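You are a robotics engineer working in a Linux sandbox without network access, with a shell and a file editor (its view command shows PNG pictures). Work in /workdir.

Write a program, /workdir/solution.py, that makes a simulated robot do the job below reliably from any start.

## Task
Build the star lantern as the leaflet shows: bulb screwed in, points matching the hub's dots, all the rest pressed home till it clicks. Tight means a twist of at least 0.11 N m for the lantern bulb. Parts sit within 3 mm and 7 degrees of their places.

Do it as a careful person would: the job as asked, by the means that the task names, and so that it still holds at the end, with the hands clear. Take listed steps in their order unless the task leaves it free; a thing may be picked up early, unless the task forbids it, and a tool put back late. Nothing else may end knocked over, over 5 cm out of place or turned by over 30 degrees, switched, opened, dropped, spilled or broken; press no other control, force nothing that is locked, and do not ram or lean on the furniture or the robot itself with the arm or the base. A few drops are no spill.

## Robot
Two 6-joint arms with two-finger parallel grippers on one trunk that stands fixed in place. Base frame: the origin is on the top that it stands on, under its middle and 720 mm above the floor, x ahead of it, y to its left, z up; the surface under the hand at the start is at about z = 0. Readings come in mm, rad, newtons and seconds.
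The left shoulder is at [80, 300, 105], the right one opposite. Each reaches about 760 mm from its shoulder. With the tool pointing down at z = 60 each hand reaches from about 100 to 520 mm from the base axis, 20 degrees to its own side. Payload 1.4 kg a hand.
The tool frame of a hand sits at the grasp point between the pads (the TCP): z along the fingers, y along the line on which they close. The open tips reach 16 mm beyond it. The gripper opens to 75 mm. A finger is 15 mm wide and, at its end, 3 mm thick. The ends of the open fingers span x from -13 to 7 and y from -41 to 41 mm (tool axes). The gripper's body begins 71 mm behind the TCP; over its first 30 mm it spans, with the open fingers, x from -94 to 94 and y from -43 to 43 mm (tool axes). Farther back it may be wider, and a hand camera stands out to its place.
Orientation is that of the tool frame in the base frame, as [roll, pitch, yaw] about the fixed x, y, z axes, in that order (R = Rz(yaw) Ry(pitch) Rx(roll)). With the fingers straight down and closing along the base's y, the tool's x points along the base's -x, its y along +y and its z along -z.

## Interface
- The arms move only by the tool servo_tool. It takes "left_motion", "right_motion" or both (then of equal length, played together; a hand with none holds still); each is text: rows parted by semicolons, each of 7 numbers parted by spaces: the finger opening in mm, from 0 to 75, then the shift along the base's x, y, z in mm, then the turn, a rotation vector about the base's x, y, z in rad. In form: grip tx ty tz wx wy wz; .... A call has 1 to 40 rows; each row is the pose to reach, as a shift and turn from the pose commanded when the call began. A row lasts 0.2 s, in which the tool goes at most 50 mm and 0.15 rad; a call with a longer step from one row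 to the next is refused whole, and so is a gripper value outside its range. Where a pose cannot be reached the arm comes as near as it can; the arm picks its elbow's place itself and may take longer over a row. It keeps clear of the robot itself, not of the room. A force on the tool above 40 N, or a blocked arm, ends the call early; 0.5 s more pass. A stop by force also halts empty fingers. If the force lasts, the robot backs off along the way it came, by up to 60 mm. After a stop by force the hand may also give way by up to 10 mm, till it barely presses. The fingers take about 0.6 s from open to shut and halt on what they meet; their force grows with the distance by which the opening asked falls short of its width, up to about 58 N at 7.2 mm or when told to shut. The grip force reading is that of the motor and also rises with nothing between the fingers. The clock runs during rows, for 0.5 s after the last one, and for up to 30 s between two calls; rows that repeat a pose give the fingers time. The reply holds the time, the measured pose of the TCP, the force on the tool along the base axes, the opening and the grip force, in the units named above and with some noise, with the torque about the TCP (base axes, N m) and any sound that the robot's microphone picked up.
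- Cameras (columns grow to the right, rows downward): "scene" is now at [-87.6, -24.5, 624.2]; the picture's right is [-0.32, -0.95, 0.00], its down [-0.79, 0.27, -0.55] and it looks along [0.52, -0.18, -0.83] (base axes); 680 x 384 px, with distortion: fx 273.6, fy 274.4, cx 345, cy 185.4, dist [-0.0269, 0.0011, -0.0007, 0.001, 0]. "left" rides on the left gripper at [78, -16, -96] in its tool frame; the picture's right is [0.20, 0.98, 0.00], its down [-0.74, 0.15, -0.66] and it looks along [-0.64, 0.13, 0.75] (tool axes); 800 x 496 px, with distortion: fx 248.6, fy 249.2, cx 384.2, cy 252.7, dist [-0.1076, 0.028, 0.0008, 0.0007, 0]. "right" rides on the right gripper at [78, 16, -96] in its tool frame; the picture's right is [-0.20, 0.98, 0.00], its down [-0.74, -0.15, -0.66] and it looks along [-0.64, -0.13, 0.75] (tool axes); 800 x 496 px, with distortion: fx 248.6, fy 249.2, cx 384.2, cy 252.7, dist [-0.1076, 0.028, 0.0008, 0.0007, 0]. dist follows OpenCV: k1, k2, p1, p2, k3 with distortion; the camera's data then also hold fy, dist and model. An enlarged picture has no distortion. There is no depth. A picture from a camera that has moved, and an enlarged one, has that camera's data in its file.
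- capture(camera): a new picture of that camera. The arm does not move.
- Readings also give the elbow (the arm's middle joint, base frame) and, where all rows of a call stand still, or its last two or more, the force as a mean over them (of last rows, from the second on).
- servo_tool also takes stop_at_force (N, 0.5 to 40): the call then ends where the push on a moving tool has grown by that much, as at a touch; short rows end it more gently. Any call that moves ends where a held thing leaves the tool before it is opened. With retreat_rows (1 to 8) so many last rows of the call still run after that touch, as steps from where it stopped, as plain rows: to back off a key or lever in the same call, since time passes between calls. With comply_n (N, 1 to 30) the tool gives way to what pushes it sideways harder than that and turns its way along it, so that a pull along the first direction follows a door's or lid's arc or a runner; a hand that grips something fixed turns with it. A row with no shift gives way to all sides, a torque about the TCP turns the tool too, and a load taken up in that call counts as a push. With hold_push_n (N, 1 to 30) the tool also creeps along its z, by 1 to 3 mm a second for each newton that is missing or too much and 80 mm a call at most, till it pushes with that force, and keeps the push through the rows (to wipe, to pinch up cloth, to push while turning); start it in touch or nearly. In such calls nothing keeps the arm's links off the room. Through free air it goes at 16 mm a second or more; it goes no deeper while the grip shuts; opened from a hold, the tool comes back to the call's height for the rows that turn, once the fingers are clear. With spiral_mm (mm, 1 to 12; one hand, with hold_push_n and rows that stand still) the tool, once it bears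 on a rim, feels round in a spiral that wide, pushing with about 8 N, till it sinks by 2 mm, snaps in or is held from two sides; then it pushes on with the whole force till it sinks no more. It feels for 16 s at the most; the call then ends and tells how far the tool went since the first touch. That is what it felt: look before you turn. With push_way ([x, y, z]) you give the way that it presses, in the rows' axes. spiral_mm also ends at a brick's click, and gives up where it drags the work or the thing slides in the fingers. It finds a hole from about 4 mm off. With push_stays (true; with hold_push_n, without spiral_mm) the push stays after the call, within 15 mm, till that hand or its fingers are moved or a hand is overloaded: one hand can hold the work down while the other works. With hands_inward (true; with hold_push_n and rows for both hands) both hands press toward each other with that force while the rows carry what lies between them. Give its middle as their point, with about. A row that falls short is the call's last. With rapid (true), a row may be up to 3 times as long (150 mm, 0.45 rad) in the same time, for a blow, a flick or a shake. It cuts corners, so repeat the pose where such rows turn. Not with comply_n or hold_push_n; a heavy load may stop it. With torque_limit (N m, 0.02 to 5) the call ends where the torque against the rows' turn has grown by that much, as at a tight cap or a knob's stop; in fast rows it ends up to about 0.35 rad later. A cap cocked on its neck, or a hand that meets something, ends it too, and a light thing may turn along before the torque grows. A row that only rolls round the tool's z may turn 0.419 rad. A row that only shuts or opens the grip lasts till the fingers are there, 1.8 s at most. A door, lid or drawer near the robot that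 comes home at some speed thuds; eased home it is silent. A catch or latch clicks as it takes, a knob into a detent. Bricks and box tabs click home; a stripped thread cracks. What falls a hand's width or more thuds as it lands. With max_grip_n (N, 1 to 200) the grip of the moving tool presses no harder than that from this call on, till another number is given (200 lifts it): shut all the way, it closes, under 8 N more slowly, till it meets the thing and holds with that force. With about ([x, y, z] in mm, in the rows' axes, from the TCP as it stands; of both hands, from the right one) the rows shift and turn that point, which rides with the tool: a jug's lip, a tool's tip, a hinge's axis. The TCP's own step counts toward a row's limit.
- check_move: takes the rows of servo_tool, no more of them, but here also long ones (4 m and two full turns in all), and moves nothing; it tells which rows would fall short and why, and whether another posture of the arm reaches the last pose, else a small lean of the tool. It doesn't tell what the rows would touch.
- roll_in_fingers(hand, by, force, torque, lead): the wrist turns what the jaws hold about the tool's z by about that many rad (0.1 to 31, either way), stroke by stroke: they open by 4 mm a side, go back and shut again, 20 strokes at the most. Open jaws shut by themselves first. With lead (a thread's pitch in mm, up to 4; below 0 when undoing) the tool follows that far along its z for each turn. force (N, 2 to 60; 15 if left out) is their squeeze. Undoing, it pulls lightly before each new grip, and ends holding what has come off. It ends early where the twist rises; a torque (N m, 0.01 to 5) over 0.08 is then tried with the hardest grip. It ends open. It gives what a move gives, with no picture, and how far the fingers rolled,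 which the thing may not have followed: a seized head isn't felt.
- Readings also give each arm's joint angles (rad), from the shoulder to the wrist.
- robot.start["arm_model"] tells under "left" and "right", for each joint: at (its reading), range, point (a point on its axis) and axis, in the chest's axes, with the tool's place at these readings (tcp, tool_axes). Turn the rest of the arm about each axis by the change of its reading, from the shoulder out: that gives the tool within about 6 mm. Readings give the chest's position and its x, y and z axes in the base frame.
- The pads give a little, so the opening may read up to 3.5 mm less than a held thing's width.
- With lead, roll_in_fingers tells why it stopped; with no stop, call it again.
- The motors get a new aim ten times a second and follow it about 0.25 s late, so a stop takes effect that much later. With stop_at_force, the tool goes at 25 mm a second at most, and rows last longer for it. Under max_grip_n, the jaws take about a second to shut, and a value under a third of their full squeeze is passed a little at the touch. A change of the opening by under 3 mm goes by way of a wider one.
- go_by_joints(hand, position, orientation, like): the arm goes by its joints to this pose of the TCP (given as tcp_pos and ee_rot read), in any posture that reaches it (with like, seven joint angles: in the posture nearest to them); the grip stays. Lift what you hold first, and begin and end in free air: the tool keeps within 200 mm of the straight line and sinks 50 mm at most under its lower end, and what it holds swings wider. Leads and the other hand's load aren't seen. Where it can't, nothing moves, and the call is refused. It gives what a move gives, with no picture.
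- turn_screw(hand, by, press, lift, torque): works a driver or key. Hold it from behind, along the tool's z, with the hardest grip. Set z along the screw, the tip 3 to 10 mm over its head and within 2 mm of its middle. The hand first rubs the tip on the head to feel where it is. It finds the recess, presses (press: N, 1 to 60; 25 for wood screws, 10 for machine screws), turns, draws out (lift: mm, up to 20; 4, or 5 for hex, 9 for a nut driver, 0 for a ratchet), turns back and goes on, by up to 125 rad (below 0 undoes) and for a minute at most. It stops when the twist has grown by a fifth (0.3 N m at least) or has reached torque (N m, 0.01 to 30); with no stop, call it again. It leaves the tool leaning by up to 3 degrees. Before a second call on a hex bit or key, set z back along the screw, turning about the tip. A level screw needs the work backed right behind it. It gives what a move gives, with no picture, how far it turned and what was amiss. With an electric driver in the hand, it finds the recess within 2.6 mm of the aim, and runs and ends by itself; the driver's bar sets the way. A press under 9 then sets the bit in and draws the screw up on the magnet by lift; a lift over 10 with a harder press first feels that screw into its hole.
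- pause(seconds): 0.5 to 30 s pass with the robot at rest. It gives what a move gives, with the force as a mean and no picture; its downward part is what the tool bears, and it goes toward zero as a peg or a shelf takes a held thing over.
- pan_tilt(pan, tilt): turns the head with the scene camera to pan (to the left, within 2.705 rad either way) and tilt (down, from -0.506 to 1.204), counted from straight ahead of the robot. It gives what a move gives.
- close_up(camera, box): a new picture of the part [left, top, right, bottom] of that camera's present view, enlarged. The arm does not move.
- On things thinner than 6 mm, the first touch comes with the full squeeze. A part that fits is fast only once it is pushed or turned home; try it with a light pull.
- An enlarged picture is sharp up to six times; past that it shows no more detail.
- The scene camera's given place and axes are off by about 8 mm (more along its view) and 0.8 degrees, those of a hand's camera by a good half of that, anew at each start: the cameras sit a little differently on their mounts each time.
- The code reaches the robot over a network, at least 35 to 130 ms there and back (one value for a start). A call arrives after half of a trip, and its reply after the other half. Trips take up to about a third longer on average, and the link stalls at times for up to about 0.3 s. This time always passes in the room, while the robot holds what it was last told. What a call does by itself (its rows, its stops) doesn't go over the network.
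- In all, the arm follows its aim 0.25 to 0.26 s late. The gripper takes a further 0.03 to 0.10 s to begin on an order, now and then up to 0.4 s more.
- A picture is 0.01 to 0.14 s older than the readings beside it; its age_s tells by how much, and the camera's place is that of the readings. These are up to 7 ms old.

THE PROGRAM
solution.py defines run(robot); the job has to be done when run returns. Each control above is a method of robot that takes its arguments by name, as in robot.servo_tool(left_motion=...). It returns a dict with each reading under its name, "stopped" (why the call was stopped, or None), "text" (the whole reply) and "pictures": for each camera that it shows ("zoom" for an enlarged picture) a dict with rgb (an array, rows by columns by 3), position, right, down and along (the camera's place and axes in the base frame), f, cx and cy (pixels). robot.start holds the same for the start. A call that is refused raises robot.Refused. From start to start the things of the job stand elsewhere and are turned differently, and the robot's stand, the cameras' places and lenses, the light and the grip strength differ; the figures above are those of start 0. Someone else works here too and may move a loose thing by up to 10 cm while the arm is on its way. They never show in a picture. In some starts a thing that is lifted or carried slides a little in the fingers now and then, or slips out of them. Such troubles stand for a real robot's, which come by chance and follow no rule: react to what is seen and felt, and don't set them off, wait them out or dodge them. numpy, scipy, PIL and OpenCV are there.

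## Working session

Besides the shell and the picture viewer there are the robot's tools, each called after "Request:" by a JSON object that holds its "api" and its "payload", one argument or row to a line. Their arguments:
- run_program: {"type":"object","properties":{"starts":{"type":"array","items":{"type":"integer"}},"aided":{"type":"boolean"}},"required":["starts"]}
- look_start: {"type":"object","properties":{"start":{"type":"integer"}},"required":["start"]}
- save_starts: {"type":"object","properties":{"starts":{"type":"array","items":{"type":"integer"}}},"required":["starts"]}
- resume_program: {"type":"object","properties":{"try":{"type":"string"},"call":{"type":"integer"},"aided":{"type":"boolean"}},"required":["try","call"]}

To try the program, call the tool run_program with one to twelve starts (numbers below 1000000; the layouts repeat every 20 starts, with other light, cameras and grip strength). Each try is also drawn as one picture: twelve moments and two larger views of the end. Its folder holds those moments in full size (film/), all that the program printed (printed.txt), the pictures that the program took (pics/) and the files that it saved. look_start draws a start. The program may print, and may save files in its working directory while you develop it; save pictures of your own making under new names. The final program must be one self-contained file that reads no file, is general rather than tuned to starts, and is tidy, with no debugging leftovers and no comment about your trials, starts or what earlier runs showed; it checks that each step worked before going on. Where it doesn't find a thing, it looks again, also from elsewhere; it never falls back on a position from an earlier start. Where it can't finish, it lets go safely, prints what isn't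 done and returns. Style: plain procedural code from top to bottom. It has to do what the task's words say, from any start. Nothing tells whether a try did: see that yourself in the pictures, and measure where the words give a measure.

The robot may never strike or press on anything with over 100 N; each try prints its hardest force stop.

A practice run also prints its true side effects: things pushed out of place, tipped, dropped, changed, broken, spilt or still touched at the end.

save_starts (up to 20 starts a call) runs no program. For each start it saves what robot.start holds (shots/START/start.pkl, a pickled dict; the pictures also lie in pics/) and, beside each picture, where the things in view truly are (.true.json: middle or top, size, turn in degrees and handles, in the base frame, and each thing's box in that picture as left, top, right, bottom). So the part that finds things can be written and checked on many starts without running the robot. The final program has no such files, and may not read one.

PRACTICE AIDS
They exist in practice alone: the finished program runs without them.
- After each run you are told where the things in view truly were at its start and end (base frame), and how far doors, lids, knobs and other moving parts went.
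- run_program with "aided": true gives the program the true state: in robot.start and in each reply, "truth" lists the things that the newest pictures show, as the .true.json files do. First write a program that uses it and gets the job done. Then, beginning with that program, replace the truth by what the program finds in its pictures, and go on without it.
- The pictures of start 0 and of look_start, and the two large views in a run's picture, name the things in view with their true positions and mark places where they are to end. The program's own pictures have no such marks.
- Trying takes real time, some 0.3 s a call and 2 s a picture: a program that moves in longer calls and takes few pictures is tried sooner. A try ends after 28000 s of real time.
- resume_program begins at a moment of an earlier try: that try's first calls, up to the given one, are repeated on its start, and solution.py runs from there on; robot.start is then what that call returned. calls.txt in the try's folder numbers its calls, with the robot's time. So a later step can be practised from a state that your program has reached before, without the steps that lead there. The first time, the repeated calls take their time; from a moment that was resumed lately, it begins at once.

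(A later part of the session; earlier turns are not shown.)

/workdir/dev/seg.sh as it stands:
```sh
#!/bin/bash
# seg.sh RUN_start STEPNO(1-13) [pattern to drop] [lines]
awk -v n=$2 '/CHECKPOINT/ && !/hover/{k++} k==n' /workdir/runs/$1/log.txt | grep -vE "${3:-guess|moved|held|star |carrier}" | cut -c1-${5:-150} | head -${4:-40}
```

Request:
{"api": "run_program", "payload": {
  "starts": [0,2,3,4,7,8,11,13,16,17],
  "aided": true
}}

```text
start 0: the program ran to its end; ended at 232 s after 181 calls; force stops 0; side effects: none; picture: runs/017_start0/film.png
truly, at the start (base frame, mm): red star point middle [623.0, 161.0, 13.0], turned -161.0 degrees; yellow star point middle [144.0, 110.0, 13.0], turned 43.0 degrees; yellow star point middle [451.0, 117.0, 22.0], turned 61.0 degrees; green star point middle [371.0, 329.0, 13.0], turned -138.0 degrees; green star point middle [325.0, 197.0, 22.0], turned 50.0 degrees; lantern bulb middle [436.0, -18.0, 26.0], turned 175.0 degrees; short battery middle [448.0, -325.0, 24.0], turned 150.0 degrees; short battery middle [347.0, -466.0, 24.0], turned -100.0 degrees; locking ring middle [347.0, -243.0, 19.0], turned 107.0 degrees; lantern dome middle [157.0, -464.0, 30.0], turned 166.0 degrees; tassel middle [179.0, -253.0, 9.0], turned 22.0 degrees; tassel middle [263.0, -297.0, 18.0], turned 13.0 degrees; hanging loop middle [276.0, -430.0, 30.0], turned -90.0 degrees; lantern hub middle [377.0, -100.0, 19.0], turned -90.0 degrees; black project board middle [385.0, -100.0, 15.0], turned -90.0 degrees; star lantern leaflet middle [653.0, -410.0, 133.0], turned -90.0 degrees
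truly, at the end (base frame, mm): yellow star point middle [144.0, 110.0, 13.0], turned 43.0 degrees; yellow star point middle [451.0, 117.0, 22.0], turned 61.0 degrees; green star point middle [371.0, 329.0, 13.0], turned -138.0 degrees; green star point middle [319.0, -53.0, 22.0], turned 53.0 degrees; lantern bulb middle [436.0, -18.0, 26.0], turned 175.0 degrees; short battery middle [448.0, -325.0, 24.0], turned 150.0 degrees; short battery middle [347.0, -466.0, 24.0], turned -100.0 degrees; locking ring middle [347.0, -243.0, 19.0], turned 107.0 degrees; lantern dome middle [157.0, -464.0, 30.0], turned 166.0 degrees; tassel middle [179.0, -253.0, 9.0], turned 22.0 degrees; tassel middle [263.0, -297.0, 18.0], turned 13.0 degrees; hanging loop middle [276.0, -430.0, 30.0], turned -90.0 degrees; lantern hub middle [377.0, -99.0, 19.0], turned -90.0 degrees; black project board middle [385.0, -100.0, 15.0], turned -90.0 degrees; small yellow t-shirt middle [656.0, -21.0, 32.0], its own corners (two of the hem, then the upper outer ends) [[577.0, -25.0, 1.0], [649.0, -17.0, 1.0], [705.0, -119.0, 1.0], [601.0, 56.0, 1.0]], the middle of its top edge [740.0, -44.0, 5.0], 21% lying open
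FAILED red point

start 2: the program ran to its end; ended at 361 s after 293 calls; force stops 0; side effects: none; picture: runs/017_start2/film.png
truly, at the start (base frame, mm): red star point middle [300.0, 347.0, 22.0], turned 154.0 degrees; yellow star point middle [282.0, 523.0, 22.0], turned 103.0 degrees; yellow star point middle [205.0, 252.0, 22.0], turned -92.0 degrees; green star point middle [404.0, 552.0, 17.0], turned -76.0 degrees; green star point middle [124.0, 140.0, 13.0], turned -35.0 degrees; lantern bulb middle [451.0, 224.0, 26.0], turned 91.0 degrees; short battery middle [390.0, -13.0, 24.0], turned -36.0 degrees; short battery middle [451.0, 112.0, 24.0], turned -131.0 degrees; locking ring middle [364.0, -118.0, 19.0], turned 92.0 degrees; lantern dome middle [415.0, -252.0, 36.0], turned 156.0 degrees; tassel middle [310.0, -43.0, 18.0], turned 90.0 degrees; tassel middle [136.0, -218.0, 9.0], turned -62.0 degrees; hanging loop middle [226.0, -180.0, 30.0], turned -90.0 degrees; lantern hub middle [327.0, 150.0, 19.0], turned -90.0 degrees; black project board middle [335.0, 150.0, 15.0], turned -90.0 degrees; small yellow t-shirt middle [606.0, 229.0, 32.0], its own corners (two of the hem, then the upper outer ends) [[527.0, 225.0, 1.0], [599.0, 233.0, 1.0], [655.0, 131.0, 1.0], [551.0, 306.0, 1.0]], the middle of its top edge [690.0, 206.0, 5.0], 21% lying open
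truly, at the end (base frame, mm): red star point middle [412.0, 150.0, 22.0], turned -90.0 degrees; yellow star point middle [282.0, 523.0, 22.0], turned 103.0 degrees; yellow star point middle [205.0, 252.0, 22.0], turned -92.0 degrees; green star point middle [404.0, 553.0, 17.0], turned -76.0 degrees; green star point middle [269.0, 197.0, 22.0], turned 55.0 degrees; lantern bulb middle [451.0, 224.0, 26.0], turned 91.0 degrees; short battery middle [390.0, -13.0, 24.0], turned -36.0 degrees; short battery middle [451.0, 112.0, 24.0], turned -131.0 degrees; locking ring middle [364.0, -118.0, 19.0], turned 92.0 degrees; lantern dome middle [415.0, -252.0, 36.0], turned 156.0 degrees; tassel middle [310.0, -43.0, 18.0], turned 90.0 degrees; lantern hub middle [327.0, 151.0, 19.0], turned -90.0 degrees; black project board middle [335.0, 150.0, 15.0], turned -90.0 degrees; small yellow t-shirt middle [606.0, 229.0, 32.0], its own corners (two of the hem, then the upper outer ends) [[527.0, 225.0, 1.0], [599.0, 233.0, 1.0], [655.0, 131.0, 1.0], [551.0, 306.0, 1.0]], the middle of its top edge [690.0, 206.0, 5.0], 21% lying open; star lantern leaflet middle [609.0, -164.0, 133.0], turned -90.0 degrees

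start 3: the program ran to its end; ended at 314 s after 258 calls; force stops 0; side effects: none; picture: runs/017_start3/film.png
truly, at the start (base frame, mm): red star point middle [477.0, 24.0, 22.0], turned -78.0 degrees; yellow star point middle [503.0, -298.0, 22.0], turned 175.0 degrees; yellow star point middle [266.0, 144.0, 22.0], turned 77.0 degrees; green star point middle [448.0, 236.0, 13.0], turned -16.0 degrees; green star point middle [282.0, -64.0, 22.0], turned 113.0 degrees; lantern bulb middle [194.0, -306.0, 17.0], turned 11.0 degrees; short battery middle [329.0, -541.0, 24.0], turned -18.0 degrees; locking ring middle [222.0, -203.0, 19.0], turned -94.0 degrees; lantern dome middle [404.0, -411.0, 39.0], turned 84.0 degrees; tassel middle [359.0, -335.0, 18.0], turned 80.0 degrees; tassel middle [190.0, -537.0, 9.0], turned -127.0 degrees; hanging loop middle [276.0, -530.0, 30.0], turned -90.0 degrees; lantern hub middle [377.0, -200.0, 19.0], turned -90.0 degrees; black project board middle [385.0, -200.0, 15.0], turned -90.0 degrees; small yellow t-shirt middle [656.0, -121.0, 32.0], its own corners (two of the hem, then the upper outer ends) [[577.0, -125.0, 1.0], [649.0, -117.0, 1.0], [705.0, -219.0, 1.0], [601.0, -44.0, 1.0]], the middle of its top edge [740.0, -144.0, 5.0], 21% lying open; star lantern leaflet middle [653.0, -510.0, 133.0], turned -90.0 degrees
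truly, at the end (base frame, mm): red star point middle [462.0, -200.0, 22.0], turned -90.0 degrees; yellow star point middle [503.0, -298.0, 22.0], turned 175.0 degrees; yellow star point middle [266.0, 144.0, 22.0], turned 76.0 degrees; green star point middle [448.0, 236.0, 13.0], turned -16.0 degrees; green star point middle [319.0, -153.0, 22.0], turned 55.0 degrees; lantern bulb middle [194.0, -306.0, 17.0], turned 11.0 degrees; short battery middle [329.0, -541.0, 24.0], turned -18.0 degrees; short battery middle [217.0, -473.0, 15.0], turned -98.0 degrees; locking ring middle [221.0, -203.0, 19.0], turned -94.0 degrees; lantern dome middle [404.0, -411.0, 39.0], turned 84.0 degrees; tassel middle [359.0, -335.0, 18.0], turned 80.0 degrees; tassel middle [190.0, -537.0, 9.0], turned -127.0 degrees; hanging loop middle [276.0, -530.0, 30.0], turned -90.0 degrees; lantern hub middle [377.0, -199.0, 19.0], turned -90.0 degrees; black project board middle [385.0, -200.0, 15.0], turned -90.0 degrees; small yellow t-shirt middle [656.0, -121.0, 32.0], its own corners (two of the hem, then the upper outer ends) [[577.0, -125.0, 1.0], [649.0, -117.0, 1.0], [705.0, -219.0, 1.0], [601.0, -44.0, 1.0]], the middle of its top edge [740.0, -144.0, 5.0], 21% lying open

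start 4: the program ran to its end; ended at 346 s after 284 calls; force stops 0; side effects: none; picture: runs/017_start4/film.png
truly, at the start (base frame, mm): red star point middle [398.0, 180.0, 22.0], turned 9.0 degrees; yellow star point middle [170.0, -21.0, 21.0], turned -83.0 degrees; yellow star point middle [288.0, 167.0, 22.0], turned -115.0 degrees; green star point middle [484.0, 326.0, 22.0], turned 163.0 degrees; green star point middle [130.0, 181.0, 14.0], turned 65.0 degrees; lantern bulb middle [180.0, -111.0, 26.0], turned -115.0 degrees; short battery middle [256.0, -290.0, 24.0], turned -150.0 degrees; short battery middle [454.0, -218.0, 24.0], turned 175.0 degrees; locking ring middle [359.0, -191.0, 19.0], turned 23.0 degrees; lantern dome middle [389.0, -332.0, 39.0], turned -28.0 degrees; tassel middle [327.0, -492.0, 9.0], turned -14.0 degrees; tassel middle [145.0, -279.0, 9.0], turned 175.0 degrees; hanging loop middle [226.0, -380.0, 30.0], turned -90.0 degrees; star lantern leaflet middle [603.0, -360.0, 133.0], turned -90.0 degrees; lantern hub middle [327.0, -50.0, 19.0], turned -90.0 degrees; black project board middle [335.0, -50.0, 15.0], turned -90.0 degrees
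truly, at the end (base frame, mm): red star point middle [412.0, -50.0, 22.0], turned -90.0 degrees; yellow star point middle [169.0, -22.0, 20.0], turned -85.0 degrees; yellow star point middle [288.0, 167.0, 22.0], turned -115.0 degrees; green star point middle [484.0, 326.0, 22.0], turned 163.0 degrees; green star point middle [270.0, -3.0, 22.0], turned 54.0 degrees; lantern bulb middle [180.0, -111.0, 26.0], turned -115.0 degrees; short battery middle [256.0, -290.0, 24.0], turned -150.0 degrees; short battery middle [454.0, -218.0, 24.0], turned 175.0 degrees; locking ring middle [359.0, -191.0, 19.0], turned 24.0 degrees; lantern dome middle [389.0, -332.0, 39.0], turned -27.0 degrees; tassel middle [327.0, -492.0, 9.0], turned -14.0 degrees; tassel middle [145.0, -279.0, 9.0], turned 175.0 degrees; hanging loop middle [226.0, -380.0, 30.0], turned -90.0 degrees; lantern hub middle [327.0, -50.0, 19.0], turned -91.0 degrees; black project board middle [335.0, -50.0, 15.0], turned -90.0 degrees; small yellow t-shirt middle [606.0, 29.0, 32.0], its own corners (two of the hem, then the upper outer ends) [[527.0, 25.0, 1.0], [599.0, 33.0, 1.0], [655.0, -69.0, 1.0], [551.0, 106.0, 1.0]], the middle of its top edge [690.0, 6.0, 5.0], 21% lying open

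start 7: the program ran to its end; ended at 349 s after 295 calls; force stops 0; side effects: none; picture: runs/017_start7/film.png
truly, at the start (base frame, mm): red star point middle [348.0, 250.0, 22.0], turned -66.0 degrees; yellow star point middle [496.0, 165.0, 22.0], turned -157.0 degrees; yellow star point middle [216.0, 266.0, 20.0], turned -91.0 degrees; green star point middle [199.0, 12.0, 16.0], turned 174.0 degrees; green star point middle [151.0, -200.0, 13.0], turned -159.0 degrees; lantern bulb middle [501.0, -400.0, 26.0], turned 118.0 degrees; short battery middle [376.0, -514.0, 15.0], turned -156.0 degrees; short battery middle [394.0, -217.0, 24.0], turned -7.0 degrees; locking ring middle [268.0, -516.0, 15.0], turned 169.0 degrees; lantern dome middle [405.0, -430.0, 39.0], turned -90.0 degrees; tassel middle [192.0, -205.0, 9.0], turned 157.0 degrees; tassel middle [387.0, -334.0, 18.0], turned 137.0 degrees; hanging loop middle [276.0, -430.0, 30.0], turned -90.0 degrees; lantern hub middle [377.0, -100.0, 19.0], turned -90.0 degrees; black project board middle [385.0, -100.0, 15.0], turned -90.0 degrees; small yellow t-shirt middle [656.0, -21.0, 32.0], its own corners (two of the hem, then the upper outer ends) [[577.0, -25.0, 1.0], [649.0, -17.0, 1.0], [705.0, -119.0, 1.0], [601.0, 56.0, 1.0]], the middle of its top edge [740.0, -44.0, 5.0], 21% lying open
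truly, at the end (base frame, mm): red star point middle [462.0, -100.0, 22.0], turned -90.0 degrees; yellow star point middle [496.0, 165.0, 22.0], turned -157.0 degrees; yellow star point middle [215.0, 266.0, 19.0], turned -90.0 degrees; green star point middle [319.0, -53.0, 22.0], turned 54.0 degrees; green star point middle [151.0, -200.0, 13.0], turned -159.0 degrees; short battery middle [376.0, -514.0, 15.0], turned -156.0 degrees; short battery middle [394.0, -217.0, 24.0], turned -7.0 degrees; locking ring middle [268.0, -516.0, 15.0], turned 169.0 degrees; lantern dome middle [405.0, -430.0, 39.0], turned -90.0 degrees; tassel middle [192.0, -205.0, 9.0], turned 157.0 degrees; tassel middle [387.0, -334.0, 18.0], turned 137.0 degrees; hanging loop middle [276.0, -430.0, 30.0], turned -90.0 degrees; lantern hub middle [377.0, -100.0, 19.0], turned -90.0 degrees; black project board middle [385.0, -100.0, 15.0], turned -90.0 degrees; small yellow t-shirt middle [656.0, -21.0, 32.0], its own corners (two of the hem, then the upper outer ends) [[577.0, -25.0, 1.0], [649.0, -17.0, 1.0], [705.0, -119.0, 1.0], [601.0, 56.0, 1.0]], the middle of its top edge [740.0, -44.0, 5.0], 21% lying open

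start 8: the program ran to its end; ended at 195 s after 177 calls; force stops 0; side effects: sl bulb is still touched; picture: runs/017_start8/film.png
truly, at the start (base frame, mm): red star point middle [415.0, -77.0, 22.0], turned 9.0 degrees; yellow star point middle [422.0, 161.0, 22.0], turned 26.0 degrees; yellow star point middle [131.0, -107.0, 22.0], turned -135.0 degrees; green star point middle [225.0, 172.0, 22.0], turned 169.0 degrees; green star point middle [114.0, 27.0, 20.0], turned -119.0 degrees; lantern bulb middle [295.0, -623.0, 17.0], turned -131.0 degrees; short battery middle [266.0, -343.0, 24.0], turned 159.0 degrees; locking ring middle [321.0, -445.0, 19.0], turned 81.0 degrees; lantern dome middle [179.0, -600.0, 36.0], turned 88.0 degrees; tassel middle [123.0, -447.0, 18.0], turned -27.0 degrees; tassel middle [177.0, -344.0, 18.0], turned 130.0 degrees; hanging loop middle [176.0, -530.0, 30.0], turned -90.0 degrees; lantern hub middle [277.0, -200.0, 19.0], turned -90.0 degrees; black project board middle [285.0, -200.0, 15.0], turned -90.0 degrees; small yellow t-shirt middle [556.0, -121.0, 32.0], its own corners (two of the hem, then the upper outer ends) [[477.0, -125.0, 1.0], [549.0, -117.0, 1.0], [605.0, -219.0, 1.0], [501.0, -44.0, 1.0]], the middle of its top edge [640.0, -144.0, 5.0], 21% lying open; star lantern leaflet middle [553.0, -510.0, 133.0], turned -90.0 degrees
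truly, at the end (base frame, mm): red star point middle [415.0, -77.0, 22.0], turned 9.0 degrees; yellow star point middle [421.0, 161.0, 22.0], turned 26.0 degrees; yellow star point middle [131.0, -107.0, 22.0], turned -135.0 degrees; green star point middle [225.0, 172.0, 22.0], turned 169.0 degrees; green star point middle [114.0, 27.0, 20.0], turned -119.0 degrees; lantern bulb middle [283.0, -200.0, 40.0], turned -6.0 degrees; short battery middle [234.0, -464.0, 24.0], turned 155.0 degrees; short battery middle [266.0, -343.0, 24.0], turned 159.0 degrees; locking ring middle [321.0, -445.0, 19.0], turned 81.0 degrees; tassel middle [177.0, -344.0, 18.0], turned 130.0 degrees; lantern hub middle [277.0, -200.0, 19.0], turned -90.0 degrees; black project board middle [285.0, -200.0, 15.0], turned -90.0 degrees; small yellow t-shirt middle [556.0, -121.0, 32.0], its own corners (two of the hem, then the upper outer ends) [[477.0, -125.0, 1.0], [549.0, -117.0, 1.0], [605.0, -219.0, 1.0], [501.0, -44.0, 1.0]], the middle of its top edge [640.0, -144.0, 5.0], 21% lying open; star lantern leaflet middle [553.0, -510.0, 133.0], turned -90.0 degrees
ms[1:], grip, **options)
  File "solution.py", line 641, in play_rows
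    reading = take_reading(job, job["robot"].servo_tool(**{hand + "_motion": ";".join(rows)}, **options))
                                ~~~~~~~~~~~~~~~~~~~~~~~^^^^^^^^^^^^^^^^^^^^^^^^^^^^^^^^^^^^^^^^^^^^^^^^^
  File "solution.py", line 2056, in call
    r = getattr(s._r, name)(**k)
           ~~~~~~~~~~~~^^
Refused: the rows must be a list of 1 to 40 entries

start 11: the program ran to its end; ended at 409 s after 326 calls; force stops 0; side effects: none; picture: runs/017_start11/film.png
truly, at the start (base frame, mm): red star point middle [450.0, 236.0, 22.0], turned 121.0 degrees; yellow star point middle [459.0, 59.0, 22.0], turned 5.0 degrees; yellow star point middle [320.0, 297.0, 18.0], turned 80.0 degrees; green star point middle [137.0, 154.0, 13.0], turned -10.0 degrees; green star point middle [94.0, -112.0, 13.0], turned -161.0 degrees; lantern bulb middle [247.0, -506.0, 17.0], turned 4.0 degrees; short battery middle [497.0, -181.0, 24.0], turned 39.0 degrees; short battery middle [480.0, -209.0, 24.0], turned -94.0 degrees; locking ring middle [405.0, -315.0, 19.0], turned -90.0 degrees; lantern dome middle [201.0, -343.0, 36.0], turned -149.0 degrees; tassel middle [195.0, -236.0, 12.0], turned -155.0 degrees; tassel middle [262.0, -57.0, 18.0], turned 32.0 degrees; hanging loop middle [276.0, -430.0, 30.0], turned -90.0 degrees; lantern hub middle [377.0, -100.0, 19.0], turned -90.0 degrees; black project board middle [385.0, -100.0, 15.0], turned -90.0 degrees; star lantern leaflet middle [653.0, -410.0, 133.0], turned -90.0 degrees
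truly, at the end (base frame, mm): red star point middle [462.0, -100.0, 22.0], turned -90.0 degrees; yellow star point middle [459.0, 59.0, 22.0], turned 5.0 degrees; yellow star point middle [320.0, 298.0, 18.0], turned 79.0 degrees; green star point middle [319.0, -53.0, 22.0], turned 53.0 degrees; lantern bulb middle [247.0, -506.0, 17.0], turned 4.0 degrees; short battery middle [480.0, -209.0, 24.0], turned -94.0 degrees; locking ring middle [405.0, -315.0, 19.0], turned -90.0 degrees; tassel middle [262.0, -57.0, 18.0], turned 32.0 degrees; hanging loop middle [276.0, -430.0, 30.0], turned -90.0 degrees; lantern hub middle [377.0, -100.0, 19.0], turned -90.0 degrees; black project board middle [385.0, -100.0, 15.0], turned -90.0 degrees; small yellow t-shirt middle [656.0, -21.0, 32.0], its own corners (two of the hem, then the upper outer ends) [[577.0, -25.0, 1.0], [649.0, -17.0, 1.0], [705.0, -119.0, 1.0], [601.0, 56.0, 1.0]], the middle of its top edge [740.0, -44.0, 5.0], 21% lying open

start 13: the program ran to its end; ended at 983 s after 784 calls; force stops 0; side effects: none; picture: runs/017_start13/film.png
truly, at the start (base frame, mm): red star point middle [478.0, 209.0, 22.0], turned -18.0 degrees; yellow star point middle [203.0, 166.0, 18.0], turned 132.0 degrees; yellow star point middle [213.0, -19.0, 20.0], turned 106.0 degrees; green star point middle [374.0, 289.0, 20.0], turned -178.0 degrees; green star point middle [339.0, 168.0, 22.0], turned 87.0 degrees; lantern bulb middle [466.0, -111.0, 26.0], turned -113.0 degrees; short battery middle [463.0, -148.0, 24.0], turned -57.0 degrees; locking ring middle [318.0, -233.0, 19.0], turned 83.0 degrees; lantern dome middle [426.0, -362.0, 39.0], turned 17.0 degrees; tassel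 middle [414.0, -529.0, 9.0], turned 2.0 degrees; tassel middle [494.0, -225.0, 18.0], turned 121.0 degrees; hanging loop middle [276.0, -430.0, 30.0], turned -90.0 degrees; lantern hub middle [377.0, -100.0, 19.0], turned -90.0 degrees; black project board middle [385.0, -100.0, 15.0], turned -90.0 degrees; star lantern leaflet middle [653.0, -410.0, 133.0], turned -90.0 degrees; small yellow t-shirt middle [656.0, -21.0, 32.0], its own corners (two of the hem, then the upper outer ends) [[577.0, -25.0, 1.0], [649.0, -17.0, 1.0], [705.0, -119.0, 1.0], [601.0, 56.0, 1.0]], the middle of its top edge [740.0, -44.0, 5.0], 21% lying open
truly, at the end (base frame, mm): red star point middle [310.0, 71.0, 22.0], turned 64.0 degrees; yellow star point middle [204.0, 168.0, 14.0], turned 134.0 degrees; yellow star point middle [216.0, -14.0, 18.0], turned 110.0 degrees; green star point middle [427.0, 95.0, 24.0], turned 63.0 degrees; green star point middle [329.0, 166.0, 22.0], turned 33.0 degrees; lantern dome middle [443.0, -355.0, 39.0], turned 17.0 degrees; tassel middle [414.0, -529.0, 9.0], turned 2.0 degrees; hanging loop middle [293.0, -422.0, 30.0], turned -90.0 degrees; lantern hub middle [395.0, 24.0, 19.0], turned 58.0 degrees; black project board middle [404.0, -92.0, 15.0], turned -90.0 degrees; small yellow t-shirt middle [656.0, -20.0, 32.0], its own corners (two of the hem, then the upper outer ends) [[578.0, -24.0, 2.0], [649.0, -17.0, 1.0], [705.0, -119.0, 1.0], [601.0, 56.0, 1.0]], the middle of its top edge [740.0, -44.0, 5.0], 20% lying open
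FAILED red point
FAILED green point

start 16: the program ran to its end; ended at 92 s after 88 calls; force stops 0; side effects: sl bulb is still touched; picture: runs/017_start16/film.png
truly, at the start (base frame, mm): red star point middle [565.0, 149.0, 19.0], turned -74.0 degrees; yellow star point middle [461.0, 25.0, 22.0], turned 96.0 degrees; yellow star point middle [244.0, 173.0, 22.0], turned -31.0 degrees; green star point middle [524.0, 257.0, 22.0], turned 103.0 degrees; green star point middle [138.0, -15.0, 13.0], turned -97.0 degrees; lantern bulb middle [234.0, -173.0, 26.0], turned -14.0 degrees; short battery middle [460.0, -499.0, 6.0], turned -180.0 degrees; short battery middle [344.0, -430.0, 24.0], turned -161.0 degrees; locking ring middle [411.0, -284.0, 19.0], turned 180.0 degrees; lantern dome middle [275.0, -270.0, 39.0], turned -66.0 degrees; tassel middle [182.0, -48.0, 9.0], turned 149.0 degrees; tassel middle [404.0, -515.0, 12.0], turned -2.0 degrees; hanging loop middle [276.0, -430.0, 30.0], turned -90.0 degrees; lantern hub middle [377.0, -100.0, 19.0], turned -90.0 degrees; black project board middle [385.0, -100.0, 15.0], turned -90.0 degrees; small yellow t-shirt middle [656.0, -21.0, 32.0], its own corners (two of the hem, then the upper outer ends) [[577.0, -25.0, 1.0], [649.0, -17.0, 1.0], [705.0, -119.0, 1.0], [601.0, 56.0, 1.0]], the middle of its top edge [740.0, -44.0, 5.0], 21% lying open
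truly, at the end (base frame, mm): red star point middle [565.0, 149.0, 19.0], turned -74.0 degrees; yellow star point middle [461.0, 25.0, 22.0], turned 95.0 degrees; yellow star point middle [244.0, 173.0, 22.0], turned -31.0 degrees; green star point middle [524.0, 257.0, 22.0], turned 103.0 degrees; green star point middle [138.0, -15.0, 13.0], turned -97.0 degrees; lantern bulb middle [384.0, -100.0, 40.0], turned -17.0 degrees; locking ring middle [411.0, -284.0, 19.0], turned 180.0 degrees; lantern dome middle [275.0, -270.0, 39.0], turned -66.0 degrees; tassel middle [182.0, -48.0, 9.0], turned 149.0 degrees; lantern hub middle [378.0, -100.0, 19.0], turned -90.0 degrees; black project board middle [385.0, -100.0, 15.0], turned -90.0 degrees; small yellow t-shirt middle [656.0, -21.0, 32.0], its own corners (two of the hem, then the upper outer ends) [[577.0, -25.0, 1.0], [649.0, -17.0, 1.0], [705.0, -119.0, 1.0], [601.0, 56.0, 1.0]], the middle of its top edge [740.0, -44.0, 5.0], 21% lying open; star lantern leaflet middle [653.0, -410.0, 133.0], turned -90.0 degrees
ms[1:], grip, **options)
  File "solution.py", line 641, in play_rows
    reading = take_reading(job, job["robot"].servo_tool(**{hand + "_motion": ";".join(rows)}, **options))
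                                ~~~~~~~~~~~~~~~~~~~~~~~^^^^^^^^^^^^^^^^^^^^^^^^^^^^^^^^^^^^^^^^^^^^^^^^^
  File "solution.py", line 2056, in call
    r = getattr(s._r, name)(**k)
           ~~~~~~~~~~~~^^
Refused: the rows must be a list of 1 to 40 entries

start 17: the program ran to its end; ended at 163 s after 150 calls; force stops 0; side effects: sl bulb is still touched; picture: runs/017_start17/film.png
truly, at the start (base frame, mm): red star point middle [531.0, 190.0, 20.0], turned -156.0 degrees; yellow star point middle [384.0, 241.0, 13.0], turned -105.0 degrees; yellow star point middle [223.0, -64.0, 22.0], turned 76.0 degrees; green star point middle [210.0, 38.0, 18.0], turned 173.0 degrees; green star point middle [348.0, -38.0, 22.0], turned -134.0 degrees; lantern bulb middle [466.0, -453.0, 26.0], turned 38.0 degrees; short battery middle [493.0, -348.0, 24.0], turned 37.0 degrees; short battery middle [251.0, -418.0, 24.0], turned 2.0 degrees; locking ring middle [230.0, -253.0, 19.0], turned 54.0 degrees; lantern dome middle [444.0, -615.0, 35.0], turned 70.0 degrees; tassel middle [186.0, -478.0, 9.0], turned -173.0 degrees; tassel middle [329.0, -507.0, 18.0], turned 19.0 degrees; hanging loop middle [276.0, -530.0, 30.0], turned -90.0 degrees; lantern hub middle [377.0, -200.0, 19.0], turned -90.0 degrees; black project board middle [385.0, -200.0, 15.0], turned -90.0 degrees
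truly, at the end (base frame, mm): red star point middle [532.0, 191.0, 20.0], turned -156.0 degrees; yellow star point middle [384.0, 241.0, 13.0], turned -105.0 degrees; yellow star point middle [224.0, -64.0, 22.0], turned 76.0 degrees; green star point middle [210.0, 38.0, 18.0], turned 173.0 degrees; green star point middle [348.0, -38.0, 22.0], turned -134.0 degrees; lantern bulb middle [383.0, -200.0, 40.0], turned 16.0 degrees; short battery middle [493.0, -348.0, 24.0], turned 37.0 degrees; locking ring middle [230.0, -253.0, 19.0], turned 54.0 degrees; lantern hub middle [377.0, -200.0, 19.0], turned -90.0 degrees; black project board middle [385.0, -200.0, 15.0], turned -90.0 degrees; small yellow t-shirt middle [656.0, -121.0, 32.0], its own corners (two of the hem, then the upper outer ends) [[577.0, -125.0, 1.0], [649.0, -117.0, 1.0], [705.0, -219.0, 1.0], [601.0, -44.0, 1.0]], the middle of its top edge [740.0, -144.0, 5.0], 21% lying open; star lantern leaflet middle [653.0, -510.0, 133.0], turned -90.0 degrees
ms[1:], grip, **options)
  File "solution.py", line 641, in play_rows
    reading = take_reading(job, job["robot"].servo_tool(**{hand + "_motion": ";".join(rows)}, **options))
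                                ~~~~~~~~~~~~~~~~~~~~~~~^^^^^^^^^^^^^^^^^^^^^^^^^^^^^^^^^^^^^^^^^^^^^^^^^
  File "solution.py", line 2056, in call
    r = getattr(s._r, name)(**k)
           ~~~~~~~~~~~~^^
Refused: the rows must be a list of 1 to 40 entries
```

```bash
cd /workdir/runs; for d in 017_start*; do echo "== $d"; grep -E ">> .* point (touch|wall|swept|righted|wiggled|felt)|TRIAL" $d/log.txt | sed -E 's/^\[[^]]*\] +//; s/>> (red|green|yellow) point //; s/\] \[.*/]/; s/ +/ /g; s/\[ /[/' | awk '/TRIAL/{print $0; next} /felt/{print $0; next} {printf "%s ", $0}' | cut -c1-170| head -15; done 2>&1 | head -100; grep -h socket 017*/log.txt
```

```text
== 017_start0
touch [-0.4 -0.3 -6.1] wall [-1.8 0. -1.8] swept [-0.7 -0.5 -7.6] righted [2. -1.2 -4.6] TRIAL A 7 [0.7 -1.4] 1
touch [5.2 -0.8 0.4] wall [-1.8 1.4 -1.3] swept [-0.5 -0.4 -7.4] righted [0.1 -0.3 -6.6] TRIAL B 5 [0.2 1.5] 1
touch [4. -2.7 0.1] wall [-1.6 -0.6 -2.1] swept [-0.5 -0.4 -7.2] righted [-0. -0.6 -6.1] TRIAL C 9 [0.8 -0.9] 1
touch [6.7 -0.1 0.4] wall [-1.5 -1.9 -0.8] swept [-1.8 -2.2 -1. ] righted [-1.1 -2.5 -0.5] wiggled [-0.8 0.1 -7.1] TRIAL A 7 [1.1 -0.9] 2
touch [2.3 -1.6 -0.3] wall [-1.9 -0.3 -1.6] swept [-0.6 -0.5 -7.7] righted [0.3 -0.6 -5.7] TRIAL B 5 [-1.5 0. ] 1
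touch [-0.6 -0.4 -7.4] wall [-1.6 -0.4 -2.2] swept [-0.5 -0.4 -7.4] righted [0.5 -0.7 -5.8] TRIAL C 9 [-1. -0.6] 1
touch [4.4 -0.9 -0.6] felt in [0.3 -0.7 -5.9]
== 017_start11
touch [0.7 -0.4 -4.7] wall [0.6 -0.3 -4.4] swept [0.7 -0.5 -4.4] righted [0.8 -0.4 -7. ] TRIAL A 11 [-1.2 -0.4] 1
touch [3.4 1.1 -0. ] wall [-0.5 -0.3 -1.1] swept [-0.3 0.2 -1.4] righted [0.8 -0.5 -7.1] TRIAL B 5 [0.3 0.5] 1
touch [2.7 0.6 0.7] wall [0.3 -0.8 -1.1] swept [0.6 -0.5 -3.3] righted [0.8 -0.3 -3.7] TRIAL C 15 [-0.3 1.1] 1
touch [2.7 0.9 0.3] wall [0. -0.5 -1.4] swept [0.1 -0.8 -0.8] righted [-0.2 -2.6 -0.4] wiggled [0.8 0.1 -7. ] TRIAL A 11 [-0.8 -0. ] 2
touch [4.3 0.7 0.1] wall [-0.5 -0.5 -1.2] swept [-0.3 -0.4 -1.4] righted [-0.1 -2. -0.4] wiggled [0.8 -0.4 -6.5] TRIAL B 5 [0.5 0.2] 2
touch [1. -0.9 -0.4] wall [0.4 -0.4 -2.1] swept [0.5 -0.5 -2.6] righted [0.7 -1.6 -0.5] wiggled [0.8 -0.3 -6.8] TRIAL C 15 [-0.8 -0.8] 2
touch [2.7 1.4 0.3] felt in [0.8 0.1 -4.3]
touch [4.1 -1.7 -0.2] wall [-1.5 -1.2 -0.1] swept [-0.2 -0.6 -7.8] righted [0.8 -0.9 -6.5] TRIAL A 7 [0.1 -0.8] 1
touch [3.8 0.5 -0.4] wall [-1.5 2. -1.1] swept [-1.5 2.1 -1.2] righted [-0.9 1.4 -0.8] wiggled [0.3 -0.2 -6.3] TRIAL B 5 [0.3 1.1] 2
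touch [0.8 -1.1 6.6] wall [0.9 -1. 6.7] swept [0.9 -1.1 6.7] righted [0.9 -0.7 -6.6] TRIAL C 9 [-0.8 -0.4] 1
touch [3.2 -0.7 -0.8] wall [-1.2 -0.3 0.2] swept [-0.1 -0.6 -7.3] righted [1.5 -1.1 -5.8] TRIAL A 7 [0.2 -1.1] 1
touch [-0.4 0.2 -5.9] wall [-0.8 0.4 -3.7] swept [-0.5 -0.5 -7.5] righted [1.7 -1.1 -5.9] TRIAL B 5 [0.2 0.9] 1
touch [-0.6 -0.3 8. ] wall [-0.6 -0.3 8.1] swept [-0.5 -0.3 8.1] righted [1.5 -0.3 -6.2] TRIAL C 9 [-0.5 -0.9] 1
touch [4. 0.1 -0.5] felt in [1.1 -1. -6.2]
== 017_start13
touch [5.9 -0.5 -0.6] wall [1.2 -0.6 -3.3] swept [1.5 -0.7 -4.2] righted [0.7 0.8 3.6] wiggled [-0.1 -0.4 -3.1] TRIAL A 11 [1.1 1.5] 2
touch [-1. 1.5 2.1] wall [-1. 1.8 0.6] swept [-1. 1.9 0.1] righted [0.2 0.3 -4.4] TRIAL B 5 [-1.2 1.1] 1
touch [-4.7 -5.9 9.6] wall [-4.7 -5.8 9.7] swept [-3.5 -3.6 9.7] righted [-3.5 -3.6 9.7] TRIAL C 15 [0.2 -1. ] 0
touch [3.6 -1.7 1.2] wall [-0.7 -3.6 0.3] swept [-0.1 -0.5 -3.4] righted [-0.1 -0.5 -3.4] TRIAL A 11 [0.8 -1.4] 1
touch [2. -1.4 0.4] wall [-1.2 -2.8 0.1] swept [-0.1 -0.5 -5. ] righted [-0.2 -0.5 -4.9] TRIAL B 5 [1.3 -0.5] 1
touch [3.8 -0.9 1.7] wall [-0.3 -0.6 -1. ] swept [-0.2 -0.5 -2.9] righted [0.3 0.2 -4.7] TRIAL C 15 [-1.2 -1.5] 1
felt in [5.3 0.8 12.6]
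== 017_start16
== 017_start17
== 017_start2
touch [0.7 0.5 -2.5] wall [0.7 0.6 -2.4] swept [0.8 -0.2 -2.6] righted [0.9 -0.2 -5.4] TRIAL A 11 [-0.6 0.7] 1
touch [3.6 -0. -0.7] wall [0. 0.9 -1.8] swept [0.1 -0.6 -1.8] righted [1.2 -0.2 -5.3] TRIAL B 5 [1. 0.1] 1
touch [1.1 -0.9 -1.3] wall [1. -0. -2.8] swept [1.2 -0.2 -2. ] righted [1.1 -0.2 -5.2] TRIAL C 15 [-1.3 -1.2] 1
touch [2. -1.3 -0.8] wall [0.7 -0.8 -1.5] swept [0.8 -0.2 -2.6] righted [1.1 -0.2 -5.3] TRIAL A 11 [-0.7 -1.1] 1
touch [3.8 -0.7 -0.6] wall [0. -0.8 -1.4] swept [0.1 -0.9 -1.6] righted [0.4 -0.3 -2.1] wiggled [1.1 -0.1 -5.4] TRIAL B 5 [1. -0.5] 2
touch [1.1 1. -1. ] wall [1.1 0.7 -1.9] swept [1.2 -1.3 -0.9] righted [1.1 -0.2 -5.6] TRIAL C 15 [-1.1 0.9] 1
touch [2.5 0.2 -0.5] felt in [1.4 -0.2 -5.2]
touch [2.8 -1.4 -0.6] wall [-1.2 -1.1 -2.1] swept [-1.3 -0.6 -3. ] righted [-0.8 -0.7 -5.1] TRIAL A 11 [-0.8 -0.9] 1
touch [3.1 -0.5 -1.5] wall [-2. -1.3 -2.2] swept [-1.9 -1.2 -2.3] righted [-0.8 -0.6 -5.2] TRIAL B 5 [-1. -0.5] 1
touch [1.5 0.5 -0.2] wall [-0.7 0.1 -2.1] swept [-0.6 -0.9 -2.4] righted [-0.7 -0.8 -5.1] TRIAL C 15 [-0.6 -0.4] 1
touch [4.1 0. -0.4] wall [-1.2 -0.4 -1.8] swept [-1.3 -1.1 -2.4] righted [-1. -0.6 -5.1] TRIAL A 11 [1. -0.1] 1
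touch [6.3 0.8 -1.2] wall [-2.2 -0.3 -1.9] swept [-1.7 -1.5 -2. ] righted [-0.9 -0.6 -5.1] TRIAL B 5 [1.1 -0.3] 1
touch [4.5 0.7 0.2] wall [-0.7 0.3 -2.1] swept [-0.9 -1.1 -2.4] righted [-1. -0.3 -5.5] TRIAL C 15 [1.2 0.5] 1
touch [2.3 0. -0.8] felt in [-0.9 0.1 -5.3]
== 017_start3
touch [0.4 -0.4 -3.4] wall [-0.1 -0.2 -1.9] swept [0. -0.4 -2. ] righted [-0. 0.3 -5.8] TRIAL A 11 [-0.8 0.6] 1
touch [2.2 -0.1 0.4] wall [-0.6 -0. -0.7] swept [-0.6 -0.8 -0.8] righted [0.1 0.3 -6.5] TRIAL B 5 [0.5 0.6] 1
touch [2.5 1.6 1.2] wall [0.1 0.3 -1.9] swept [0.2 -0.5 -2.2] righted [0. 0.2 -5.3] TRIAL C 15 [-0.2 0.9] 1
touch [3. -1. 1.] wall [-0.2 -0.6 -0.7] swept [-0.2 -0.5 -1.4] righted [0.1 0.3 -6.1] TRIAL A 11 [0.4 -0.7] 1
touch [2. -1.2 0.4] wall [-0.6 -0.7 -0.6] swept [-0.6 -1. -0.6] righted [0. 0.1 -5.1] TRIAL B 5 [0.4 -1.1] 1
touch [2.7 -0.2 1.2] wall [0.1 -0.5 -1.5] swept [0.1 -0.6 -1.6] righted [0.1 0.3 -6.3] TRIAL C 15 [0.2 -0. ] 1
touch [2.6 -0.1 0.9] felt in [0.1 0.3 -6.9]
touch [2. 0.6 -0.4] wall [-0.8 0.5 -3.4] swept [-1. -0.4 -2.9] righted [-0.2 0.4 -5.1] TRIAL A 11 [0.4 0.2] 1
touch [4.1 0.8 -0.7] wall [-1.8 0.3 -1.8] swept [-0.8 -0.4 -4.3] righted [-0. 0.5 -4.8] TRIAL B 5 [1. -0.7] 1
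touch [3.5 -1. 0.1] wall [-0.7 0.9 -1.9] swept [-0.4 -0.5 -4. ] righted [-0.1 -0.3 -5. ] TRIAL C 15 [1.2 -1.2] 1
touch [3.3 2.3 -0.5] wall [-1. 1.9 -1.2] swept [-1. 0. -1.7] righted [-0.2 0.6 -4.9] TRIAL A 11 [0.1 0.5] 1
touch [2.5 2.3 -1.1] wall [-1.6 2.9 -1.3] swept [-1.5 2.9 -1.3] righted [-1.7 2.5 -1.4] wiggled [-0.7 0.5 -4.8] TRIAL B 5 [-1.1 0.6] 2
touch [1.6 1.5 -0.6] wall [-0.6 0.9 -1.9] swept [-0.4 -0.7 -2.2] righted [-0. 0.5 -4.8] TRIAL C 15 [-0.3 0.4] 1
touch [2.8 2.4 -0.3] felt in [-0.2 0.4 -5. ]
== 017_start4
touch [3.5 0.8 0.9] wall [-0.3 0.4 -1.7] swept [0.1 -0.4 -2.9] righted [-0. -0.3 -7.4] TRIAL A 11 [1.4 0.6] 1
touch [0.7 -1.8 -0. ] wall [-0.7 -0.5 -1. ] swept [-0.8 -0.9 -0.8] righted [-0.5 -0.7 -0.9] wiggled [0.4 -0.3 -7.5] TRIAL B 5 [-1.2 -1.3] 2
touch [3.4 -0.4 1.2] wall [0. 0.6 -1.1] swept [0.1 -2.1 0.2] righted [-0.4 -4. 0. ] TRIAL C 15 [1.1 0.5] 0
touch [3.7 0. 0.9] wall [-0.3 0.2 -1.6] swept [-0.2 -0.4 -1.7] righted [0. -0.3 -7.4] TRIAL A 11 [1.1 -0. ] 1
touch [3.4 1.4 0.3] wall [-0.8 0.7 -0.9] swept [-0.8 -0.9 -0.7] righted [-0. 0. -7.6] TRIAL B 5 [1.2 1.2] 1
touch [1.7 0.6 0.7] wall [0. 0.9 -0.9] swept [0.1 -0.4 -2.3] righted [-0.1 -0.2 -7.6] TRIAL C 15 [0.4 0.8] 1
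touch [2.1 -0. 0.5] felt in [0. -0.1 -7.6]
touch [2.4 -0.2 -0.4] wall [-1.2 0.4 -1.2] swept [-0.5 -0.6 -4.5] righted [-0.2 -0.5 -5. ] TRIAL A 7 [-0.8 -0.4] 1
touch [3. 0.6 -0.5] wall [-1.4 1.5 -0.8] swept [-1.3 -1.3 -1.3] righted [-0.4 -0.5 -5.1] TRIAL B 5 [-0.1 -0.5] 1
touch [1.5 1.4 0.3] wall [-0.9 0.5 0.3] swept [-0.5 -0.5 -3.6] righted [-0.2 -0.5 -5.1] TRIAL C 9 [-0.7 0.8] 1
touch [5.3 -1.4 -0.2] wall [-1.3 -0.9 -0.7] swept [-0.3 -0.7 -5.5] righted [-0. -0.6 -4.7] TRIAL A 7 [1.4 -0.9] 1
touch [3.2 0.1 -0.5] wall [-1.3 0.4 -0.2] swept [-0.3 -0.7 -5.6] righted [-0.1 -0.6 -4.9] TRIAL B 5 [-0.2 -0.1] 1
touch [3. 0.3 -0.1] wall [-0.8 -0.8 -0.6] swept [-0.3 -0.6 -3.5] righted [-0. -0.7 -5. ] TRIAL C 9 [1.1 0.4] 1
touch [4.3 0.2 -0.3] felt in [-0.1 -0.5 -5. ]
== 017_start7
touch [2.7 -0.5 0.3] wall [0.2 -0.4 -2.4] swept [0.7 -0.4 -4.5] righted [-0.2 -3. -0.4] wiggled [0.8 0.3 -7.7] TRIAL A 11 [0.9 -0.7] 2
touch [0.9 0.7 -0.9] wall [0.2 0.3 -3.2] swept [0.3 -0.5 -3.8] righted [0.6 0.1 -7. ] TRIAL B 5 [-1.2 0.9] 1
touch [3.2 1.1 0.9] wall [0.3 0.3 -1.4] swept [0.4 -0.5 -2.8] righted [0.8 0. -7.1] TRIAL C 15 [0.7 1.2] 1
touch [3.5 1.2 0.5] wall [-0. 0.3 -1.8] swept [0.3 0.2 -2.1] righted [0.7 0. -7.4] TRIAL A 11 [1.3 1.1] 1
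touch [4.2 -2.5 0.1] wall [-0.6 -2.5 -0.3] swept [-0.2 -0.6 -1.4] righted [1.4 -2.5 -0.4] wiggled [0.7 0.3 -7.6] TRIAL B 5 [1.2 -1.4] 2
touch [4. 0.5 1.1] wall [0.3 0.6 -1.1] swept [0.4 -0.5 -2.6] righted [0.7 0.2 -7.3] TRIAL C 15 [1.3 0.9] 1
touch [3.8 0.2 0.6] felt in [0.8 0. -5.5]
touch [3.3 -0.1 -0.8] wall [-1.4 0.7 -3.2] swept [-0.7 -0.1 -5.9] righted [-0.4 -0.1 -5.2] TRIAL A 11 [0.1 -0.3] 1
touch [2.9 3. -1.4] wall [-1.9 0.1 -2.4] swept [-1.1 -0.1 -4.5] righted [-0.7 0.3 -5.1] TRIAL B 5 [-0.3 0.2] 1
touch [4.4 2.9 -0.3] wall [-0.8 1.8 -1.9] swept [-0.6 -0.1 -3.1] righted [-0.5 0.1 -5.2] TRIAL C 15 [1.1 1. ] 1
touch [1.8 4. -1.2] wall [-1.2 3.9 -1.6] swept [-1.3 -0.7 -2.5] righted [-0.6 0.8 -5.2] TRIAL A 11 [-0.6 1.3] 1
touch [3.6 1.3 -1.2] wall [-1.9 1.3 -2.2] swept [-1.7 -4.3 -1.4] righted [-1.7 -3.5 -1.7] wiggled [-1.2 0.8 -4.9] TRIAL B 5 [0.4 -1.2] 2
touch [1.9 -0. -0.8] wall [-0.9 1.7 -1.5] swept [-0.7 -0. -3.9] righted [-0.6 0.5 -5.2] TRIAL C 15 [0.1 0.1] 1
touch [3.8 2.3 -1. ] felt in [-0.2 0.2 -5. ]
== 017_start8
[76 79s p44] socket [-0.8 -0.2] [-0.8 -0.2]
[137 146s p73] socket [-0.2 -0.3] [-0.2 -0.2]
[165 182s p81] socket [0.1 0. ] [ 0.3 -0.2]
```

```bash
cd /workdir/dev; ./seg.sh 017_start0 1 'moved|star |carrier' 30 170; grep -E "STOCK|MISS" ../runs/017_start0/log.txt | cut -c1-100
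```

```text
[59 62s p40] CHECKPOINT red point real 123
[59 62s p40] PLAN red point left (54, 0, 180, 24) 0 13.6 False [265.  66.   9.] [0. 0. 1.]
[61 66s p41]    guess red point score 0.65 quality 0.55 sure 0.59 [624.9 160.6  23.9] [0.03 0.06 1.  ]
[61 66s p41]    guess red point score 0.65 quality 0.54 sure 0.59 [624.9 160.6  23.7] [0.02 0.06 1.  ]
[61 66s p41]    guess red point score 0.64 quality 0.55 sure 0.59 [624.9 160.6  23.9] [0.03 0.06 1.  ]
[61 66s p41] seen from above red point [11.3  7.8  9.7] [ 0.6 -4.6  0.1] 5.185106741248538 0
[63 69s p41] PLAN red point left (54, 0, 0, -24) 12 11.2 False [265.  94.   9.] [0. 0. 1.]
[65 76s p41] PLAN red point left (54, 0, 0, -24) 12 16.2 False [265.  94.   9.] [0. 0. 1.]
[67 78s p42]    guess red point score 0.70 quality 0.70 sure 0.70 [615.  161.2  12.1] [-0.01 -0.    1.  ]
[67 78s p42]    guess red point score 0.71 quality 0.70 sure 0.70 [615.1 161.1  11.9] [-0.01 -0.    1.  ]
[67 78s p42]    guess red point score 0.71 quality 0.70 sure 0.70 [615.1 161.1  11.9] [-0.01 -0.    1.  ]
[67 78s p42] seen from above red point [-9.1  0.4 -7.4] [0.6 4.2 0. ] 13.596155092378016 4
[67 78s p42] PLAN red point left (54, 0, 180, 24) 0 17.9 False [265.  66.   9.] [0. 0. 1.]
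[69 85s p42] PLAN red point left (54, 0, 180, 24) 0 22.9 False [265.  66.   9.] [0. 0. 1.]
[71 86s p43]    guess red point score 0.63 quality 0.55 sure 0.59 [611.3 163.8   2.8] [ 0.01 -0.01  1.  ]
[71 86s p43]    guess red point score 0.63 quality 0.54 sure 0.59 [611.3 163.8   2.9] [ 0.01 -0.02  1.  ]
[71 86s p43]    guess red point score 0.63 quality 0.55 sure 0.59 [611.3 163.8   2.9] [ 0.01 -0.01  1.  ]
[71 86s p43] seen from above red point [-3.9  2.8 -2.6] [-1.3  0.3  0.2] inf 0
[71 86s p43] NO PLAN red point [(array([611., 164.,   3.]), array([ 0.01, -0.01,  1.  ]))]
[73 93s p43] NO PLAN red point [(array([611., 164.,   3.]), array([ 0.01, -0.01,  1.  ]))]
[74 96s p43] NO PLAN red point [(array([611., 164.,   3.]), array([ 0.01, -0.01,  1.  ]))]
[74 96s p43] STEP red point False 34s
[59 62s p40] STOCK dome [ 142. -466.   30.] [ 0. -0.  1.]
[59 62s p40] STOCK ring [ 334. -245.   18.] [ 0. -0.  1.]
[59 62s p40] STOCK tassel [ 165. -254.    9.] [ 0.1  -0.18  0.98]
[59 62s p40] STOCK tassel [ 248. -298.   18.] [0.08 0.98 0.17]
[59 62s p40] STOCK battery [ 435. -328.   24.] [ 0.02 -0.    1.  ]
[59 62s p40] STOCK green point [319. 199.  22.] [ 0.01 -0.    1.  ]
[59 62s p40] STOCK green point [366. 330.  13.] [ 0.   -0.01  1.  ]
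[59 62s p40] STOCK yellow point [135. 113.  16.] [-0.   -0.1   0.99]
[59 62s p40] STOCK yellow point [444. 118.  22.] [0. 0. 1.]
[59 62s p40] STOCK bulb [428. -17.  26.] [-0.01 -0.    1.  ]
[59 62s p40] STOCK loop [ 264. -428.   30.] [ 0.   -0.02  1.  ]
[59 62s p40] STOCK battery [ 334. -464.   24.] [ 0.01 -0.01  1.  ]
[59 62s p40] STOCK red point [613. 153.  14.] [ 0.01 -0.02  1.  ]
[59 62s p40] MISSING []
```

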